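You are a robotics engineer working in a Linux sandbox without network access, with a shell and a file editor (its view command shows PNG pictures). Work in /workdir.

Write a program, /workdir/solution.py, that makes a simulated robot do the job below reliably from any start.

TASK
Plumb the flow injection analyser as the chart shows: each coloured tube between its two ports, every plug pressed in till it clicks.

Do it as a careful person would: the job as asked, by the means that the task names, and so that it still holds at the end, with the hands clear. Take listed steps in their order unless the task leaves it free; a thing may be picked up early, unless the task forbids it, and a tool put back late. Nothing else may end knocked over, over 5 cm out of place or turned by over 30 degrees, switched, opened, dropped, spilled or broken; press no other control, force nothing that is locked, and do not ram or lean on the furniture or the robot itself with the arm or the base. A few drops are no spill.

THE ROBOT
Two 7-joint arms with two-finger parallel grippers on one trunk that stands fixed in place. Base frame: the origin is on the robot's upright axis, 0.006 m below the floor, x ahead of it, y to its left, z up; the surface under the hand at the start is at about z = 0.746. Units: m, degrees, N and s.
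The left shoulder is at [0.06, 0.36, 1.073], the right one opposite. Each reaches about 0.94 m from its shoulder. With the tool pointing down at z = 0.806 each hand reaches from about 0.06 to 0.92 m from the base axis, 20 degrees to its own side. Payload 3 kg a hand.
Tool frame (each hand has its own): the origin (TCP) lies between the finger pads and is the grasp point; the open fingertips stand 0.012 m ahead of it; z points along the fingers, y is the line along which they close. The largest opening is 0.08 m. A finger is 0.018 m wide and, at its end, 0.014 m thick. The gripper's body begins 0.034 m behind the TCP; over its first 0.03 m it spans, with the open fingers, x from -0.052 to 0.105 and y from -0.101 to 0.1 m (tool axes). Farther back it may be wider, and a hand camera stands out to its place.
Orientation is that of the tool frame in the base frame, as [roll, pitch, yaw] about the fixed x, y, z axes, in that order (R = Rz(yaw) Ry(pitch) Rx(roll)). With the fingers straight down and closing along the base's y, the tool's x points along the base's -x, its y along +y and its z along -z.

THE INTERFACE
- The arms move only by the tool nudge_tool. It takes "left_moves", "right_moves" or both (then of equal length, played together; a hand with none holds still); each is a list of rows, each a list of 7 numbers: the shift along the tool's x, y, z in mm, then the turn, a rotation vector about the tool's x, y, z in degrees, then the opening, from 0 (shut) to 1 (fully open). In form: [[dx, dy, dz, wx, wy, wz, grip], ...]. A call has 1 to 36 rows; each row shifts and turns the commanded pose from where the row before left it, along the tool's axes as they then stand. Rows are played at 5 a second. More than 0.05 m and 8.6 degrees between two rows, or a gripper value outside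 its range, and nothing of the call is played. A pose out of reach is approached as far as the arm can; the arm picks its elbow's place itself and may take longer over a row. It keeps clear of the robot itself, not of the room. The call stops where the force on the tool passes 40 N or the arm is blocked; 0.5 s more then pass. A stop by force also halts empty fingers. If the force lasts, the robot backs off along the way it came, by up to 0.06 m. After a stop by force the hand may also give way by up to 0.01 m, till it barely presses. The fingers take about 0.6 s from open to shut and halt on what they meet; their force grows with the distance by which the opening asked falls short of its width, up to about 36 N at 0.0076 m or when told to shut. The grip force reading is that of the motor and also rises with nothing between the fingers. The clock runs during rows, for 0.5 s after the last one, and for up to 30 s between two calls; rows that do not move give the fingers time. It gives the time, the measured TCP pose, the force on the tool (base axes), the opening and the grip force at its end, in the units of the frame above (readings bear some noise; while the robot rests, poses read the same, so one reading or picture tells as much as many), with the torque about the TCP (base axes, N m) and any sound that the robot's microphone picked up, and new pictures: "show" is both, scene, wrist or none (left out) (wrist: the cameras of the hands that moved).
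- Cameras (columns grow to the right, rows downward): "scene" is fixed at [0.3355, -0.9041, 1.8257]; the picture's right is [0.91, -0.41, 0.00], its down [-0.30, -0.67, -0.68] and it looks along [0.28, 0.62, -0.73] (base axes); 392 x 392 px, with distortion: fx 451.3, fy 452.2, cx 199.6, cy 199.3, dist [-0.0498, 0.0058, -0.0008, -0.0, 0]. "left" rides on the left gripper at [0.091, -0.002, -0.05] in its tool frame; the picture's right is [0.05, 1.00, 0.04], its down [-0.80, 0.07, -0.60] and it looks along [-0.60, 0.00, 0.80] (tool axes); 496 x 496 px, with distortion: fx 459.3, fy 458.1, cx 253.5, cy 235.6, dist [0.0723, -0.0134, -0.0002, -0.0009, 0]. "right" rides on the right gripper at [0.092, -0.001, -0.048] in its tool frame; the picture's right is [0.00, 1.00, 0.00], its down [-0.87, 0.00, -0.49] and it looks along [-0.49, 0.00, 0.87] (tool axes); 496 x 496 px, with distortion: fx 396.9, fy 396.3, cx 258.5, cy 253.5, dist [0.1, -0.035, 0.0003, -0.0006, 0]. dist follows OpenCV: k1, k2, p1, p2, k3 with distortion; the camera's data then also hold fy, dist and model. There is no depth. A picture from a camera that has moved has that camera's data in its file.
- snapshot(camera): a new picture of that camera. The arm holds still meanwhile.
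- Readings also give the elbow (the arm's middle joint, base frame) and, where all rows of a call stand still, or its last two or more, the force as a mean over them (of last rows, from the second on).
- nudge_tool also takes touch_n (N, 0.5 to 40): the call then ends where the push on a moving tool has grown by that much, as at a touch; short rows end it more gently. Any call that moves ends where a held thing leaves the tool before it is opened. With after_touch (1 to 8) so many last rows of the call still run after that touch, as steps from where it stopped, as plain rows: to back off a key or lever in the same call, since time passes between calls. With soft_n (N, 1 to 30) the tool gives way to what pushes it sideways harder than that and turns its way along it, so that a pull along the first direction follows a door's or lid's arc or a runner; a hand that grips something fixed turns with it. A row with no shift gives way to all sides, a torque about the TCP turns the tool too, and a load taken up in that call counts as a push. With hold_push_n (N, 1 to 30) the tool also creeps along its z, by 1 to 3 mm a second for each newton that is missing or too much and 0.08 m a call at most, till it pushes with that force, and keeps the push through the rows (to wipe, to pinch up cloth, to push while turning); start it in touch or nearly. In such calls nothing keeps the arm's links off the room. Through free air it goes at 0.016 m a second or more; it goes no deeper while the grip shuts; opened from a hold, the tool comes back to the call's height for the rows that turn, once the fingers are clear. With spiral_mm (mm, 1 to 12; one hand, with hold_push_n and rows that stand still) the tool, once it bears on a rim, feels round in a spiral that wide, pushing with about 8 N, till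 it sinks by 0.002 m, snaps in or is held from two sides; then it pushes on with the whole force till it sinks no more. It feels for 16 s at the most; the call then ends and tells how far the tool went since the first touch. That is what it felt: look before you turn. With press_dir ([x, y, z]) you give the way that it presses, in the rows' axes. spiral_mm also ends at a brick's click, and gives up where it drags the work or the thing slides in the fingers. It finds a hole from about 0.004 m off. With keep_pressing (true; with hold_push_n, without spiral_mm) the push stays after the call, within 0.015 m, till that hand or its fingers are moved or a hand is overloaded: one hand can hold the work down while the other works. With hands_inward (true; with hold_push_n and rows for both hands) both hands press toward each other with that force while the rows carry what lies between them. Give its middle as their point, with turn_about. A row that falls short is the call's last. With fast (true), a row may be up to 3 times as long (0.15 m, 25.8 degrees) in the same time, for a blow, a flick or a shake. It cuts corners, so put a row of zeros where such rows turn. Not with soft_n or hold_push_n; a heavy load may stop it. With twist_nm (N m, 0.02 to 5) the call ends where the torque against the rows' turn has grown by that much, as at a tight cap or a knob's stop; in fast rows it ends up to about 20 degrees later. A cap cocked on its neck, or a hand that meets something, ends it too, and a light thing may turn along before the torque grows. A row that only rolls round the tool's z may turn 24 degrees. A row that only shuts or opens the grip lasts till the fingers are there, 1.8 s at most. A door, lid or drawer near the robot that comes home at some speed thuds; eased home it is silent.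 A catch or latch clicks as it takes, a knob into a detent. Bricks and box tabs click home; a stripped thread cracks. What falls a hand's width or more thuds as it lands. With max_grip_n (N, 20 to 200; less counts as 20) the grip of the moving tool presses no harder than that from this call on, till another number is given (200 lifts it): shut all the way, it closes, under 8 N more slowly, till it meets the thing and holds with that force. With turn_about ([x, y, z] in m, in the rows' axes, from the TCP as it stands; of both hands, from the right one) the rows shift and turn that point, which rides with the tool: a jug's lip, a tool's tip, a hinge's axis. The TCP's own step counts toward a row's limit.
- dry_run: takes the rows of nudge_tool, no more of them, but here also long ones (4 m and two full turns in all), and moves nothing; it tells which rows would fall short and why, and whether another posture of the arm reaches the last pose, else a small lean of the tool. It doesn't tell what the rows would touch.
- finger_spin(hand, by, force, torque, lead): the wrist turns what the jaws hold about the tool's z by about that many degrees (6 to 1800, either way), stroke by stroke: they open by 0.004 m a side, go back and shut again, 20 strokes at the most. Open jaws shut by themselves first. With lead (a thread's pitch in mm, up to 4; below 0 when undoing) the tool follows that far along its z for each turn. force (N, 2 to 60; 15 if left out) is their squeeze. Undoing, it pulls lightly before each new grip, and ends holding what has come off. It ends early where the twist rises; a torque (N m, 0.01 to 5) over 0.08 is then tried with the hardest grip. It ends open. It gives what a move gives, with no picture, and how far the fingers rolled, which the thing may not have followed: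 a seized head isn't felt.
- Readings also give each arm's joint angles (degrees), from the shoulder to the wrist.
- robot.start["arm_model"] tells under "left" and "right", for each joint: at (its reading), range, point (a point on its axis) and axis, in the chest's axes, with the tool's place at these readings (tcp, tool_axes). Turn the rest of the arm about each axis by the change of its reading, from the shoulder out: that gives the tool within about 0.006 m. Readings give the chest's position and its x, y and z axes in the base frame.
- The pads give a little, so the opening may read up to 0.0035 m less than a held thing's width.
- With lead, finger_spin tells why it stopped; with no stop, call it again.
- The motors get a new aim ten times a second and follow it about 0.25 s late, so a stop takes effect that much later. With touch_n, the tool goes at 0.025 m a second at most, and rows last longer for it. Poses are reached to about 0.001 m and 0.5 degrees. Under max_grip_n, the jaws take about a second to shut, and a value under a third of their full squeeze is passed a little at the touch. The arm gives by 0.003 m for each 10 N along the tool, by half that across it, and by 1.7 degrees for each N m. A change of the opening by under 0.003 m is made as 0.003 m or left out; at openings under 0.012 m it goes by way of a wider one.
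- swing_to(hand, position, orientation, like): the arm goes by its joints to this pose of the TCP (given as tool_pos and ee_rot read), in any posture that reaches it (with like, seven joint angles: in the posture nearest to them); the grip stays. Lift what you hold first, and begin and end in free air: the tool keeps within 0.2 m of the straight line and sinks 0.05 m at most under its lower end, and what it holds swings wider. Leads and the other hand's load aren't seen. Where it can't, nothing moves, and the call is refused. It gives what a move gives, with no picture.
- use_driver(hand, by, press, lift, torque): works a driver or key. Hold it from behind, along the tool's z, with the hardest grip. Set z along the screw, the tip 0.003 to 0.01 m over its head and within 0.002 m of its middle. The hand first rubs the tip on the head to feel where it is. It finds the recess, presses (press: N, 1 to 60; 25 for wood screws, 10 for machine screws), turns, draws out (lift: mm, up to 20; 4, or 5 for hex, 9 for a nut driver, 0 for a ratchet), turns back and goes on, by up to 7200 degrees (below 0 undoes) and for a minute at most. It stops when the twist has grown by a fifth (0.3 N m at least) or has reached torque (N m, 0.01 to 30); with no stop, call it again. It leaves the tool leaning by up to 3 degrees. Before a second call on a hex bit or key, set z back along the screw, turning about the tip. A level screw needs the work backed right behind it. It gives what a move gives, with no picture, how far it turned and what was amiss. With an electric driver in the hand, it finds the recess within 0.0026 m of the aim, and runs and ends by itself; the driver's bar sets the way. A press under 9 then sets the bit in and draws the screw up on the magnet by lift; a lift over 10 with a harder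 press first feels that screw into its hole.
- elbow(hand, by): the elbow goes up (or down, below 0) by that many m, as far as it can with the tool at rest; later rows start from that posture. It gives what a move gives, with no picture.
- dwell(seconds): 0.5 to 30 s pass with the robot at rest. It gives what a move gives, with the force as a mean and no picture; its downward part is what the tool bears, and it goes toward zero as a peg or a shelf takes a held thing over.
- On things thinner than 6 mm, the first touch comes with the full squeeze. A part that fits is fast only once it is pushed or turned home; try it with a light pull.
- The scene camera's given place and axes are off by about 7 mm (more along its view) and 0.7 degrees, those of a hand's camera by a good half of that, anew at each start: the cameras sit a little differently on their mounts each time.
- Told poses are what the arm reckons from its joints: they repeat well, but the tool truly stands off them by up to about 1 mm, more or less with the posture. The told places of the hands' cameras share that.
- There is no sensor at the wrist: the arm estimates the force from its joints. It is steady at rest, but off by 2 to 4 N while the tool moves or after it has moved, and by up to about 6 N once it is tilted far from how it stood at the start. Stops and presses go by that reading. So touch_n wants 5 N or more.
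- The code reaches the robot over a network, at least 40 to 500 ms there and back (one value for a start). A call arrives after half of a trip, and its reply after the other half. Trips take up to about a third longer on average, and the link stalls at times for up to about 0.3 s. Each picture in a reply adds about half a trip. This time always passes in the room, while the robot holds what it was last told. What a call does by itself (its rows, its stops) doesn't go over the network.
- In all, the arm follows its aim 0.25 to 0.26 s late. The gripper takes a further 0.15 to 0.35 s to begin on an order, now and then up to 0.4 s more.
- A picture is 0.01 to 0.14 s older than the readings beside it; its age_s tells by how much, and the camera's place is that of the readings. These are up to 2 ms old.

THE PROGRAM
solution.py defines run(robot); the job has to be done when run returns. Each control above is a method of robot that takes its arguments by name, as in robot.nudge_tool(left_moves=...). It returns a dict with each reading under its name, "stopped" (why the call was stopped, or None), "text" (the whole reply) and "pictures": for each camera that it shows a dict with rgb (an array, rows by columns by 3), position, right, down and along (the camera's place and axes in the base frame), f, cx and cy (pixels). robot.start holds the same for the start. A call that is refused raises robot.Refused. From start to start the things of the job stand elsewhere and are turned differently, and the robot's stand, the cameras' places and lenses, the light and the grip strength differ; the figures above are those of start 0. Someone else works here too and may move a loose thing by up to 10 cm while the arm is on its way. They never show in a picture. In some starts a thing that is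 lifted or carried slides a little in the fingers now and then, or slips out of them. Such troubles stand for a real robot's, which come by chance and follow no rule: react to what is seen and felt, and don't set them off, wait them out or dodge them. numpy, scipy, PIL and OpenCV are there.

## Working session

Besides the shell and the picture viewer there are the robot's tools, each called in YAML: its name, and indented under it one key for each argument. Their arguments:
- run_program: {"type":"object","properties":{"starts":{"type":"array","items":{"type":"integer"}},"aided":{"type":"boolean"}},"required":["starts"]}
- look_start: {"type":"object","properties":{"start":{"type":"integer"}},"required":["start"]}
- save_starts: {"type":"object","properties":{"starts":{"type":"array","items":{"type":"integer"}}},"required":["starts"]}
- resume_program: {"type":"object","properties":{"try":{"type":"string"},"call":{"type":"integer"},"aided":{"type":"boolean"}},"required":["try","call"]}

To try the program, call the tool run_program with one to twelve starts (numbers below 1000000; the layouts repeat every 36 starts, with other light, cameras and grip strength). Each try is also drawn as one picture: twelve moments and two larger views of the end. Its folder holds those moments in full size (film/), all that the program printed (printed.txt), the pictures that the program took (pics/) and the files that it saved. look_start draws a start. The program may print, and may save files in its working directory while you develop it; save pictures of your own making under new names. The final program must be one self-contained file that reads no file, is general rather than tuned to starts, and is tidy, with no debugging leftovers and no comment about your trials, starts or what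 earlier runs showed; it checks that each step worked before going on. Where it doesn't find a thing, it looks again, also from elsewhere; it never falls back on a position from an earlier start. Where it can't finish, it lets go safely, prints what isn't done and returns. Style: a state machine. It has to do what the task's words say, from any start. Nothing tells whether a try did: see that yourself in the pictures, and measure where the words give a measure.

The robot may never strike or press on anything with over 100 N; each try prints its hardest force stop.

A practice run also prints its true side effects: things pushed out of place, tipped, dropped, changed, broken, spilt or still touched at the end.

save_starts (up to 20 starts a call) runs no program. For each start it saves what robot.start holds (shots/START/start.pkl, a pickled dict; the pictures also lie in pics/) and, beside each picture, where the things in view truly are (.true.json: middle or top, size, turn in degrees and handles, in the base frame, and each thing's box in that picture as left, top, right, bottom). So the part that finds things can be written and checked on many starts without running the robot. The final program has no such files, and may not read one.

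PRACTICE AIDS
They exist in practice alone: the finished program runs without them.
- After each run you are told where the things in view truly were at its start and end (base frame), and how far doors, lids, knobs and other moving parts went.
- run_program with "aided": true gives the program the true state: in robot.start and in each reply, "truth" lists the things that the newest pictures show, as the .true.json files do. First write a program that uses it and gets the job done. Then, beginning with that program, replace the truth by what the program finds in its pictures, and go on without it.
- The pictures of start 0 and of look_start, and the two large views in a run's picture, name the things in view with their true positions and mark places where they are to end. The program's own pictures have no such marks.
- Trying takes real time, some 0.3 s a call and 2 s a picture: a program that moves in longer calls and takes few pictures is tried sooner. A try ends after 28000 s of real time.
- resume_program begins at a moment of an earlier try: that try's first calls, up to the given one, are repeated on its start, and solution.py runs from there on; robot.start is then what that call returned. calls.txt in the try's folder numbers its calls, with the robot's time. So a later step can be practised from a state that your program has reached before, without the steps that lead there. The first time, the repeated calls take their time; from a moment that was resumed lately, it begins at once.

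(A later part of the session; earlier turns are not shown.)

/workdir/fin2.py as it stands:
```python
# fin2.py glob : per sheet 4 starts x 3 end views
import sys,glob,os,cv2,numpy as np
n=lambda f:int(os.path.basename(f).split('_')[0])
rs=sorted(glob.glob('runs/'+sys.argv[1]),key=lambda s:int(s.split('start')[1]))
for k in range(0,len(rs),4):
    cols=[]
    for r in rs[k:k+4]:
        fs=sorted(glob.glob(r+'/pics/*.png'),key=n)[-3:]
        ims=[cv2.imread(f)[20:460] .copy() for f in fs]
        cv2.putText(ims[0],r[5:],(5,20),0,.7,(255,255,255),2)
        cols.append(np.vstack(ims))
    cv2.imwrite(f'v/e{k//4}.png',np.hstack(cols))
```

run_program:
  starts: [108,145,182,219,267,305,342,379,416,453,490,527]

```text
start 108: the program ran to its end; ended at 1320 s after 865 calls; force stops 0; side effects: none; picture: runs/029_start108/film.png
truly, at the start (base frame, m): blue tube middle [0.691, -0.354, 0.749]; blue luer plug middle [0.749, -0.358, 0.753], turned -92.0 degrees; blue luer plug middle [0.747, -0.406, 0.753], turned -92.0 degrees; yellow tube middle [0.58, -0.353, 0.749]; yellow luer plug middle [0.63, -0.316, 0.753], turned -57.0 degrees; yellow luer plug middle [0.656, -0.356, 0.753], turned -57.0 degrees; red tube middle [0.84, 0.169, 0.749]; red luer plug middle [0.885, 0.226, 0.753], turned -59.0 degrees; red luer plug middle [0.911, 0.185, 0.753], turned -59.0 degrees; green tube middle [0.481, 0.158, 0.749]; green luer plug middle [0.525, 0.216, 0.753], turned -57.0 degrees; green luer plug middle [0.551, 0.175, 0.753], turned -57.0 degrees; orange tube middle [0.488, -0.363, 0.749]; orange luer plug middle [0.559, -0.379, 0.753], turned -123.0 degrees; orange luer plug middle [0.533, -0.42, 0.753], turned -123.0 degrees; purple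 tube middle [0.797, 0.292, 0.749]
truly, at the end (base frame, m): blue tube middle [0.775, 0.02, 0.846]; blue luer plug middle [0.74, 0.012, 0.8], turned 72.0 degrees; blue luer plug middle [0.763, 0.077, 0.8], turned 41.0 degrees; yellow tube middle [0.736, 0.043, 0.843]; yellow luer plug middle [0.694, 0.028, 0.801], turned 119.0 degrees; yellow luer plug middle [0.716, 0.093, 0.8], turned 36.0 degrees; red tube middle [0.695, 0.039, 0.837]; red luer plug middle [0.671, -0.036, 0.8], turned -150.0 degrees; red luer plug middle [0.67, 0.109, 0.801], turned 85.0 degrees; green tube middle [0.708, 0.01, 0.839]; green luer plug middle [0.718, -0.053, 0.8], turned 146.0 degrees; green luer plug middle [0.648, 0.044, 0.8], turned 7.0 degrees; orange tube middle [0.684, -0.057, 0.839]; orange luer plug middle [0.695, -0.117, 0.801], turned 112.0 degrees; orange luer plug middle [0.625, -0.021, 0.801], turned -25.0 degrees; purple tube middle [0.688, -0.138, 0.839]
red, bring_first: stopped in row 8 (right hand): the held thing left the tool; the commanded pose is now the measured one
all tubes are plumbed

start 145: the program ran to its end; ended at 1524 s after 907 calls; force stops 0; side effects: none; picture: runs/029_start145/film.png
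truly, at the start (base frame, m): blue tube middle [0.783, -0.067, 0.743]; blue luer plug middle [0.837, -0.014, 0.747], turned -75.0 degrees; blue luer plug middle [0.849, -0.06, 0.747], turned -75.0 degrees; yellow tube middle [0.531, -0.194, 0.743]; yellow luer plug middle [0.59, -0.153, 0.747], turned -75.0 degrees; yellow luer plug middle [0.602, -0.199, 0.747], turned -75.0 degrees; red tube middle [0.66, 0.432, 0.743]; red luer plug middle [0.732, 0.426, 0.747], turned -115.0 degrees; red luer plug middle [0.712, 0.382, 0.747], turned -115.0 degrees; green tube middle [0.548, 0.38, 0.743]; green luer plug middle [0.616, 0.405, 0.747], turned -90.0 degrees; green luer plug middle [0.616, 0.357, 0.747], turned -90.0 degrees; orange tube middle [0.643, -0.096, 0.743]; orange luer plug middle [0.714, -0.098, 0.747], turned -111.0 degrees; orange luer plug middle [0.697, -0.143, 0.747], turned -111.0 degrees; purple tube middle [0.734, 0.38, 0.743]
truly, at the end (base frame, m): blue tube middle [0.697, 0.211, 0.811]; blue luer plug middle [0.681, 0.191, 0.794], turned -114.0 degrees; blue luer plug middle [0.681, 0.258, 0.794], turned -62.0 degrees; yellow tube middle [0.667, 0.224, 0.831]; yellow luer plug middle [0.632, 0.191, 0.795], turned 173.0 degrees; yellow luer plug middle [0.633, 0.259, 0.794], turned 38.0 degrees; red tube middle [0.594, 0.187, 0.824]; red luer plug middle [0.585, 0.259, 0.794], turned 150.0 degrees; red luer plug middle [0.632, 0.123, 0.795], turned 34.0 degrees; green tube middle [0.636, 0.163, 0.842]; green luer plug middle [0.585, 0.191, 0.795], turned 142.0 degrees; green luer plug middle [0.681, 0.123, 0.794], turned -127.0 degrees; orange tube middle [0.618, 0.063, 0.838]; orange luer plug middle [0.584, 0.123, 0.794], turned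 68.0 degrees; orange luer plug middle [0.68, 0.055, 0.794], turned 18.0 degrees; purple tube middle [0.686, 0.038, 0.821]
blue, pick: the jaws closed to 0.3 mm
all tubes are plumbed

start 182: the program ran to its end; ended at 1280 s after 820 calls; force stops 0; side effects: none; picture: runs/029_start182/film.png
truly, at the start (base frame, m): blue tube middle [0.668, -0.386, 0.749]; blue luer plug middle [0.72, -0.403, 0.753], turned -122.0 degrees; blue luer plug middle [0.695, -0.444, 0.753], turned -122.0 degrees; yellow tube middle [0.574, -0.368, 0.749]; yellow luer plug middle [0.645, -0.354, 0.753], turned -99.0 degrees; yellow luer plug middle [0.638, -0.402, 0.753], turned -99.0 degrees; red tube middle [0.752, 0.113, 0.749]; red luer plug middle [0.801, 0.166, 0.753], turned -62.0 degrees; red luer plug middle [0.823, 0.124, 0.753], turned -62.0 degrees; green tube middle [0.556, 0.157, 0.749]; green luer plug middle [0.623, 0.184, 0.753], turned -88.0 degrees; green luer plug middle [0.625, 0.136, 0.753], turned -88.0 degrees; orange tube middle [0.433, -0.463, 0.749]; orange luer plug middle [0.492, -0.422, 0.753], turned -75.0 degrees; orange luer plug middle [0.504, -0.468, 0.753], turned -75.0 degrees; purple tube middle [0.728, 0.244, 0.749]
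truly, at the end (base frame, m): blue tube middle [0.726, -0.037, 0.848]; blue luer plug middle [0.695, -0.058, 0.8], turned 67.0 degrees; blue luer plug middle [0.713, 0.006, 0.8], turned 52.0 degrees; yellow tube middle [0.693, -0.022, 0.828]; yellow luer plug middle [0.649, -0.045, 0.799], turned 155.0 degrees; yellow luer plug middle [0.667, 0.019, 0.799], turned 34.0 degrees; red tube middle [0.653, -0.037, 0.831]; red luer plug middle [0.631, -0.109, 0.799], turned 150.0 degrees; red luer plug middle [0.621, 0.031, 0.8], turned 25.0 degrees; green tube middle [0.667, -0.062, 0.836]; green luer plug middle [0.677, -0.122, 0.8], turned 136.0 degrees; green luer plug middle [0.603, -0.033, 0.799], turned 27.0 degrees; orange tube middle [0.625, -0.149, 0.835]; orange luer plug middle [0.659, -0.187, 0.8], turned 65.0 degrees; orange luer plug middle [0.585, -0.097, 0.8], turned 144.0 degrees; purple tube middle [0.661, -0.203, 0.828]
blue, pick: stopped in row 5 (right hand): the held thing left the tool; the commanded pose is now the measured one
blue, pick: the tube isn't where it seemed to lie
yellow, hand_over: the plug has turned in the fingers
all tubes are plumbed

start 219: the program ran to its end; ended at 1413 s after 913 calls; force stops 0; side effects: none; picture: runs/029_start219/film.png
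truly, at the start (base frame, m): blue tube middle [0.648, -0.345, 0.738]; blue luer plug middle [0.719, -0.338, 0.741], turned -105.0 degrees; blue luer plug middle [0.707, -0.385, 0.741], turned -105.0 degrees; yellow tube middle [0.437, -0.234, 0.738]; yellow luer plug middle [0.48, -0.177, 0.741], turned -57.0 degrees; yellow luer plug middle [0.506, -0.217, 0.741], turned -57.0 degrees; red tube middle [0.747, 0.168, 0.738]; red luer plug middle [0.809, 0.203, 0.741], turned -80.0 degrees; red luer plug middle [0.817, 0.155, 0.741], turned -80.0 degrees; green tube middle [0.545, 0.19, 0.738]; green luer plug middle [0.6, 0.236, 0.741], turned -69.0 degrees; green luer plug middle [0.617, 0.192, 0.741], turned -69.0 degrees; orange tube middle [0.494, -0.313, 0.738]; purple tube middle [0.75, 0.312, 0.738]; purple luer plug middle [0.81, 0.351, 0.741], turned -76.0 degrees; purple luer plug middle [0.821, 0.305, 0.741], turned -76.0 degrees
truly, at the end (base frame, m): blue tube middle [0.777, 0.013, 0.814]; blue luer plug middle [0.744, -0.024, 0.787], turned 156.0 degrees; blue luer plug middle [0.737, 0.041, 0.787], turned 66.0 degrees; yellow tube middle [0.724, 0.0, 0.834]; yellow luer plug middle [0.69, 0.035, 0.787], turned 35.0 degrees; yellow luer plug middle [0.698, -0.03, 0.787], turned -69.0 degrees; red tube middle [0.684, -0.03, 0.807]; red luer plug middle [0.705, -0.095, 0.787], turned 144.0 degrees; red luer plug middle [0.643, 0.03, 0.787], turned -101.0 degrees; green tube middle [0.715, -0.038, 0.832]; green luer plug middle [0.651, -0.035, 0.787], turned -68.0 degrees; green luer plug middle [0.751, -0.089, 0.788], turned 133.0 degrees; orange tube middle [0.727, -0.106, 0.823]; orange luer plug middle [0.758, -0.154, 0.788], turned 112.0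 degrees; orange luer plug middle [0.659, -0.1, 0.787], turned 20.0 degrees; purple tube middle [0.722, -0.209, 0.801]
all tubes are plumbed

start 267: the program ran to its end; ended at 1485 s after 898 calls; force stops 0; side effects: none; picture: runs/029_start267/film.png
truly, at the start (base frame, m): blue tube middle [0.84, -0.225, 0.734]; blue luer plug middle [0.902, -0.19, 0.738], turned -80.0 degrees; blue luer plug middle [0.91, -0.237, 0.738], turned -80.0 degrees; yellow tube middle [0.487, -0.26, 0.734]; yellow luer plug middle [0.557, -0.245, 0.738], turned -98.0 degrees; yellow luer plug middle [0.55, -0.293, 0.738], turned -98.0 degrees; red tube middle [0.686, 0.222, 0.734]; red luer plug middle [0.74, 0.269, 0.738], turned -69.0 degrees; red luer plug middle [0.757, 0.224, 0.738], turned -69.0 degrees; green tube middle [0.552, 0.236, 0.734]; green luer plug middle [0.623, 0.228, 0.738], turned -116.0 degrees; green luer plug middle [0.602, 0.185, 0.738], turned -116.0 degrees; orange tube middle [0.553, -0.392, 0.734]; orange luer plug middle [0.623, -0.379, 0.738], turned -99.0 degrees; orange luer plug middle [0.615, -0.426, 0.738], turned -99.0 degrees; purple tube middle [0.773, 0.352, 0.734]
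truly, at the end (base frame, m): blue tube middle [0.67, 0.099, 0.822]; blue luer plug middle [0.657, 0.113, 0.783], turned 21.0 degrees; blue luer plug middle [0.66, 0.048, 0.784], turned 177.0 degrees; yellow tube middle [0.623, 0.069, 0.794]; yellow luer plug middle [0.614, 0.046, 0.783], turned -63.0 degrees; yellow luer plug middle [0.611, 0.111, 0.783], turned 84.0 degrees; red tube middle [0.618, 0.054, 0.813]; red luer plug middle [0.617, -0.019, 0.783], turned 149.0 degrees; red luer plug middle [0.565, 0.108, 0.783], turned 27.0 degrees; green tube middle [0.635, 0.038, 0.818]; green luer plug middle [0.663, -0.017, 0.783], turned 164.0 degrees; green luer plug middle [0.568, 0.044, 0.783], turned 45.0 degrees; orange tube middle [0.604, -0.082, 0.815]; orange luer plug middle [0.571, -0.021, 0.783], turned 66.0 degrees; orange luer plug middle [0.666, -0.082, 0.783], turned 17.0 degrees; purple tube middle [0.653, -0.132, 0.826]
yellow, bring_first: the tube has slipped
yellow, bring_first: the tube has slipped
all tubes are plumbed

start 305: the program ran to its end; ended at 1268 s after 839 calls; force stops 0; side effects: none; picture: runs/029_start305/film.png
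truly, at the start (base frame, m): blue tube middle [0.657, -0.186, 0.751]; blue luer plug middle [0.726, -0.163, 0.755], turned -91.0 degrees; blue luer plug middle [0.725, -0.211, 0.755], turned -91.0 degrees; yellow tube middle [0.498, -0.094, 0.751]; yellow luer plug middle [0.57, -0.091, 0.755], turned -107.0 degrees; yellow luer plug middle [0.556, -0.137, 0.755], turned -107.0 degrees; red tube middle [0.788, 0.383, 0.751]; red luer plug middle [0.859, 0.373, 0.755], turned -117.0 degrees; red luer plug middle [0.837, 0.331, 0.755], turned -117.0 degrees; green tube middle [0.481, 0.324, 0.751]; green luer plug middle [0.529, 0.377, 0.755], turned -62.0 degrees; green luer plug middle [0.552, 0.335, 0.755], turned -62.0 degrees; orange tube middle [0.456, -0.233, 0.751]; orange luer plug middle [0.507, -0.183, 0.755], turned -65.0 degrees; orange luer plug middle [0.527, -0.227, 0.755], turned -65.0 degrees; purple tube middle [0.801, 0.46, 0.751]
truly, at the end (base frame, m): blue tube middle [0.791, 0.227, 0.831]; blue luer plug middle [0.753, 0.192, 0.801], turned 152.0 degrees; blue luer plug middle [0.755, 0.259, 0.802], turned 66.0 degrees; yellow tube middle [0.742, 0.225, 0.829]; yellow luer plug middle [0.705, 0.193, 0.802], turned 150.0 degrees; yellow luer plug middle [0.707, 0.261, 0.802], turned 48.0 degrees; red tube middle [0.693, 0.194, 0.842]; red luer plug middle [0.702, 0.127, 0.801], turned 112.0 degrees; red luer plug middle [0.659, 0.262, 0.802], turned 174.0 degrees; green tube middle [0.693, 0.137, 0.827]; green luer plug middle [0.657, 0.195, 0.801], turned 108.0 degrees; green luer plug middle [0.75, 0.125, 0.802], turned 53.0 degrees; orange tube middle [0.685, 0.064, 0.833]; orange luer plug middle [0.655, 0.128, 0.801], turned 73.0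 degrees; orange luer plug middle [0.748, 0.058, 0.801], turned 19.0 degrees; purple tube middle [0.699, -0.002, 0.838]
all tubes are plumbed

start 342: the program ran to its end; ended at 1440 s after 836 calls; force stops 0; side effects: none; picture: runs/029_start342/film.png
truly, at the start (base frame, m): blue tube middle [0.712, -0.323, 0.737]; blue luer plug middle [0.77, -0.28, 0.74], turned -73.0 degrees; blue luer plug middle [0.784, -0.326, 0.74], turned -73.0 degrees; yellow tube middle [0.54, -0.269, 0.737]; yellow luer plug middle [0.608, -0.244, 0.74], turned -89.0 degrees; yellow luer plug middle [0.608, -0.292, 0.74], turned -89.0 degrees; red tube middle [0.759, 0.244, 0.737]; red luer plug middle [0.834, 0.252, 0.74], turned -109.0 degrees; red luer plug middle [0.818, 0.206, 0.74], turned -109.0 degrees; green tube middle [0.534, 0.232, 0.737]; green luer plug middle [0.602, 0.257, 0.74], turned -90.0 degrees; green luer plug middle [0.602, 0.209, 0.74], turned -90.0 degrees; orange tube middle [0.586, -0.425, 0.737]; orange luer plug middle [0.623, -0.364, 0.74], turned -51.0 degrees; orange luer plug middle [0.653, -0.401, 0.74], turned -51.0 degrees; purple tube middle [0.664, 0.295, 0.737]
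truly, at the end (base frame, m): blue tube middle [0.743, 0.086, 0.815]; blue luer plug middle [0.714, 0.05, 0.788], turned 169.0 degrees; blue luer plug middle [0.701, 0.117, 0.788], turned 40.0 degrees; yellow tube middle [0.695, 0.074, 0.822]; yellow luer plug middle [0.666, 0.04, 0.788], turned 161.0 degrees; yellow luer plug middle [0.653, 0.107, 0.788], turned 36.0 degrees; red tube middle [0.635, 0.028, 0.82]; red luer plug middle [0.606, 0.098, 0.788], turned 137.0 degrees; red luer plug middle [0.679, -0.026, 0.788], turned 47.0 degrees; green tube middle [0.69, 0.032, 0.822]; green luer plug middle [0.727, -0.017, 0.788], turned 137.0 degrees; green luer plug middle [0.619, 0.031, 0.788], turned 51.0 degrees; orange tube middle [0.672, -0.069, 0.814]; orange luer plug middle [0.632, -0.036, 0.788], turned 12.0 degrees; orange luer plug middle [0.74, -0.084, 0.788], turned 141.0 degrees; purple tube middle [0.751, -0.103, 0.826]
purple, pick: stopped in row 5 (left hand): the held thing left the tool; the commanded pose is now the measured one
all tubes are plumbed

start 379: the program ran to its end; ended at 1312 s after 853 calls; force stops 0; side effects: none; picture: runs/029_start379/film.png
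truly, at the start (base frame, m): blue tube middle [0.678, -0.343, 0.742]; blue luer plug middle [0.729, -0.292, 0.746], turned -65.0 degrees; blue luer plug middle [0.75, -0.335, 0.746], turned -65.0 degrees; yellow tube middle [0.456, -0.283, 0.742]; yellow luer plug middle [0.5, -0.226, 0.746], turned -58.0 degrees; yellow luer plug middle [0.526, -0.267, 0.746], turned -57.0 degrees; red tube middle [0.755, 0.179, 0.742]; red luer plug middle [0.803, 0.187, 0.746], turned -69.0 degrees; red luer plug middle [0.82, 0.143, 0.746], turned -69.0 degrees; green tube middle [0.529, 0.238, 0.742]; green luer plug middle [0.59, 0.276, 0.746], turned -78.0 degrees; green luer plug middle [0.6, 0.23, 0.746], turned -78.0 degrees; orange tube middle [0.554, -0.266, 0.742]; orange luer plug middle [0.61, -0.217, 0.746], turned -95.0 degrees; orange luer plug middle [0.606, -0.265, 0.746], turned -95.0 degrees; purple tube middle [0.624, 0.352, 0.742]
truly, at the end (base frame, m): blue tube middle [0.675, 0.1, 0.835]; blue luer plug middle [0.644, 0.144, 0.792], turned 52.0 degrees; blue luer plug middle [0.64, 0.077, 0.792], turned -108.0 degrees; yellow tube middle [0.63, 0.11, 0.819]; yellow luer plug middle [0.592, 0.08, 0.792], turned 161.0 degrees; yellow luer plug middle [0.597, 0.147, 0.792], turned 38.0 degrees; red tube middle [0.546, 0.075, 0.824]; red luer plug middle [0.549, 0.15, 0.793], turned -81.0 degrees; red luer plug middle [0.588, 0.013, 0.793], turned 43.0 degrees; green tube middle [0.612, 0.068, 0.827]; green luer plug middle [0.636, 0.01, 0.793], turned 161.0 degrees; green luer plug middle [0.545, 0.083, 0.793], turned 36.0 degrees; orange tube middle [0.588, -0.016, 0.81]; orange luer plug middle [0.632, -0.057, 0.793], turned -33.0 degrees; orange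 luer plug middle [0.54, 0.016, 0.792], turned 157.0 degrees; purple tube middle [0.595, -0.085, 0.828]
red, pick: the jaws closed to 0.0 mm
all tubes are plumbed

start 416: the program ran to its end; ended at 1405 s after 880 calls; force stops 0; side effects: none; picture: runs/029_start416/film.png
truly, at the start (base frame, m): blue tube middle [0.759, -0.408, 0.751]; blue luer plug middle [0.827, -0.384, 0.754], turned -90.0 degrees; blue luer plug middle [0.828, -0.432, 0.754], turned -90.0 degrees; yellow tube middle [0.565, -0.372, 0.751]; yellow luer plug middle [0.635, -0.389, 0.754], turned -123.0 degrees; yellow luer plug middle [0.609, -0.429, 0.754], turned -123.0 degrees; red tube middle [0.767, 0.123, 0.751]; red luer plug middle [0.838, 0.136, 0.754], turned -99.0 degrees; red luer plug middle [0.831, 0.089, 0.754], turned -99.0 degrees; green tube middle [0.563, 0.093, 0.751]; green luer plug middle [0.606, 0.151, 0.754], turned -57.0 degrees; green luer plug middle [0.633, 0.11, 0.754], turned -57.0 degrees; orange tube middle [0.573, -0.566, 0.751]; orange luer plug middle [0.626, -0.517, 0.754], turned -67.0 degrees; orange luer plug middle [0.644, -0.562, 0.754], turned -67.0 degrees; purple tube middle [0.722, 0.302, 0.751]
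truly, at the end (base frame, m): blue tube middle [0.779, -0.015, 0.842]; blue luer plug middle [0.759, 0.003, 0.802], turned 77.0 degrees; blue luer plug middle [0.76, -0.064, 0.801], turned 98.0 degrees; yellow tube middle [0.747, -0.032, 0.838]; yellow luer plug middle [0.712, -0.064, 0.801], turned 162.0 degrees; yellow luer plug middle [0.711, 0.003, 0.802], turned 39.0 degrees; red tube middle [0.701, -0.054, 0.835]; red luer plug middle [0.713, -0.131, 0.801], turned 40.0 degrees; red luer plug middle [0.663, 0.002, 0.801], turned 65.0 degrees; green tube middle [0.732, -0.074, 0.839]; green luer plug middle [0.761, -0.131, 0.801], turned 162.0 degrees; green luer plug middle [0.664, -0.065, 0.801], turned 62.0 degrees; orange tube middle [0.703, -0.17, 0.829]; orange luer plug middle [0.762, -0.199, 0.801], turned 174.0 degrees; orange luer plug middle [0.664, -0.132, 0.801], turned 172.0 degrees; purple tube middle [0.762, -0.209, 0.843]
all tubes are plumbed

start 453: the program ran to its end; ended at 1354 s after 858 calls; force stops 0; side effects: none; picture: runs/029_start453/film.png
truly, at the start (base frame, m): blue tube middle [0.654, -0.354, 0.751]; blue luer plug middle [0.725, -0.359, 0.755], turned -113.0 degrees; blue luer plug middle [0.706, -0.403, 0.755], turned -113.0 degrees; yellow tube middle [0.51, -0.368, 0.751]; yellow luer plug middle [0.575, -0.339, 0.755], turned -86.0 degrees; yellow luer plug middle [0.579, -0.387, 0.755], turned -86.0 degrees; red tube middle [0.711, 0.146, 0.751]; red luer plug middle [0.779, 0.168, 0.755], turned -99.0 degrees; red luer plug middle [0.772, 0.121, 0.755], turned -99.0 degrees; green tube middle [0.616, 0.189, 0.751]; green luer plug middle [0.687, 0.18, 0.755], turned -117.0 degrees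; green luer plug middle [0.665, 0.137, 0.755], turned -117.0 degrees; orange tube middle [0.449, -0.41, 0.751]; orange luer plug middle [0.521, -0.416, 0.755], turned -115.0 degrees; orange luer plug middle [0.5, -0.459, 0.755], turned -115.0 degrees; purple tube middle [0.762, 0.209, 0.751]
truly, at the end (base frame, m): blue tube middle [0.749, -0.023, 0.828]; blue luer plug middle [0.712, -0.057, 0.8], turned 145.0 degrees; blue luer plug middle [0.712, 0.008, 0.801], turned 66.0 degrees; yellow tube middle [0.697, -0.037, 0.841]; yellow luer plug middle [0.665, 0.008, 0.8], turned 35.0 degrees; yellow luer plug middle [0.666, -0.058, 0.8], turned -92.0 degrees; red tube middle [0.669, -0.049, 0.835]; red luer plug middle [0.666, -0.123, 0.8], turned 146.0 degrees; red luer plug middle [0.619, 0.007, 0.8], turned 32.0 degrees; green tube middle [0.686, -0.067, 0.838]; green luer plug middle [0.713, -0.122, 0.8], turned 161.0 degrees; green luer plug middle [0.619, -0.058, 0.8], turned 41.0 degrees; orange tube middle [0.672, -0.143, 0.839]; orange luer plug middle [0.62, -0.123, 0.8], turned 107.0 degrees; orange luer plug middle [0.713, -0.188, 0.8], turned 161.0 degrees; purple tube middle [0.717, -0.214, 0.824]
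all tubes are plumbed

start 490: the program ran to its end; ended at 1962 s after 1220 calls; force stops 3, the hardest at 85 N; side effects: none; picture: runs/029_start490/film.png
truly, at the start (base frame, m): blue tube middle [0.801, -0.319, 0.735]; blue luer plug middle [0.845, -0.261, 0.739], turned -56.0 degrees; blue luer plug middle [0.871, -0.301, 0.739], turned -56.0 degrees; yellow tube middle [0.682, -0.293, 0.735]; yellow luer plug middle [0.736, -0.244, 0.739], turned -68.0 degrees; yellow luer plug middle [0.754, -0.289, 0.739], turned -68.0 degrees; red tube middle [0.854, 0.296, 0.735]; red luer plug middle [0.926, 0.292, 0.739], turned -113.0 degrees; red luer plug middle [0.907, 0.248, 0.739], turned -113.0 degrees; green tube middle [0.571, 0.219, 0.735]; green luer plug middle [0.623, 0.269, 0.739], turned -66.0 degrees; green luer plug middle [0.643, 0.226, 0.739], turned -66.0 degrees; orange tube middle [0.751, -0.442, 0.735]; orange luer plug middle [0.805, -0.394, 0.739], turned -68.0 degrees; orange luer plug middle [0.823, -0.439, 0.739], turned -68.0 degrees; purple tube middle [0.856, 0.41, 0.735]
truly, at the end (base frame, m): blue tube middle [0.822, 0.073, 0.821]; blue luer plug middle [0.794, 0.117, 0.786], turned 135.0 degrees; blue luer plug middle [0.798, 0.049, 0.786], turned 45.0 degrees; yellow tube middle [0.783, 0.079, 0.82]; yellow luer plug middle [0.749, 0.046, 0.786], turned 151.0 degrees; yellow luer plug middle [0.745, 0.114, 0.786], turned 42.0 degrees; red tube middle [0.74, 0.052, 0.819]; red luer plug middle [0.697, 0.111, 0.786], turned -56.0 degrees; red luer plug middle [0.754, -0.021, 0.787], turned 125.0 degrees; green tube middle [0.746, 0.01, 0.82]; green luer plug middle [0.802, -0.018, 0.786],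 turned 171.0 degrees; green luer plug middle [0.701, 0.043, 0.786], turned 123.0 degrees; orange tube middle [0.749, -0.053, 0.838]; orange luer plug middle [0.806, -0.086, 0.786], turned 176.0 degrees; orange luer plug middle [0.705, -0.025, 0.786], turned 175.0 degrees; purple tube middle [0.775, -0.115, 0.805]
green, brush: stopped in row 6 (right hand): the force on the tool passed its limit at 55 N (the readings are from after the stop); the commanded pose is now the measured one
green, line_up: the tube has slipped
all tubes are plumbed

start 527: the program ran to its end; ended at 1487 s after 925 calls; force stops 0; side effects: none; picture: runs/029_start527/film.png
truly, at the start (base frame, m): blue tube middle [0.731, -0.33, 0.735]; blue luer plug middle [0.79, -0.288, 0.739], turned -73.0 degrees; blue luer plug middle [0.804, -0.334, 0.739], turned -73.0 degrees; yellow tube middle [0.471, -0.275, 0.735]; yellow luer plug middle [0.523, -0.226, 0.739], turned -66.0 degrees; yellow luer plug middle [0.542, -0.27, 0.739], turned -66.0 degrees; red tube middle [0.678, 0.202, 0.735]; red luer plug middle [0.747, 0.224, 0.739], turned -92.0 degrees; red luer plug middle [0.746, 0.176, 0.739], turned -92.0 degrees; green tube middle [0.554, 0.236, 0.735]; green luer plug middle [0.624, 0.263, 0.739], turned -85.0 degrees; green luer plug middle [0.619, 0.22, 0.739], turned -81.0 degrees; orange tube middle [0.551, -0.397, 0.735]; orange luer plug middle [0.601, -0.346, 0.739], turned -64.0 degrees; orange luer plug middle [0.622, -0.389, 0.739], turned -64.0 degrees; purple tube middle [0.748, 0.329, 0.735]
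truly, at the end (base frame, m): blue tube middle [0.733, 0.059, 0.815]; blue luer plug middle [0.697, 0.029, 0.787], turned 167.0 degrees; blue luer plug middle [0.698, 0.097, 0.787], turned 26.0 degrees; yellow tube middle [0.684, 0.062, 0.812]; yellow luer plug middle [0.648, 0.029, 0.788], turned 172.0 degrees; yellow luer plug middle [0.649, 0.098, 0.787], turned 37.0 degrees; red tube middle [0.624, 0.022, 0.814]; red luer plug middle [0.6, 0.098, 0.787], turned 95.0 degrees; red luer plug middle [0.647, -0.038, 0.787], turned 133.0 degrees; green tube middle [0.668, 0.018, 0.819]; green luer plug middle [0.696, -0.039, 0.787], turned 162.0 degrees; green luer plug middle [0.599, 0.03, 0.787], turned 36.0 degrees; orange tube middle [0.651, -0.05, 0.83]; orange luer plug middle [0.599, -0.038, 0.788], turned -22.0 degrees; orange luer plug middle [0.696, -0.107, 0.787], turned -167.0 degrees; purple tube middle [0.647, -0.159, 0.806]
orange, change_hands: the tube has slipped
all tubes are plumbed
```

```bash
cd /workdir && python fin2.py '029_start*' && ls runs/029_start490 && cat runs/029_start490/printed.txt | cut -c1-300 && grep -n -i "passed its limit\|blocked" runs/029_start490/calls.txt | cut -c1-400
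```

```text
calls.txt
film
film.png
pics
printed.txt
solution.py
green, brush: stopped in row 6 (right hand): the force on the tool passed its limit at 55 N (the readings are from after the stop); the commanded pose is now the measured one
green, line_up: the tube has slipped
all tubes are plumbed
```

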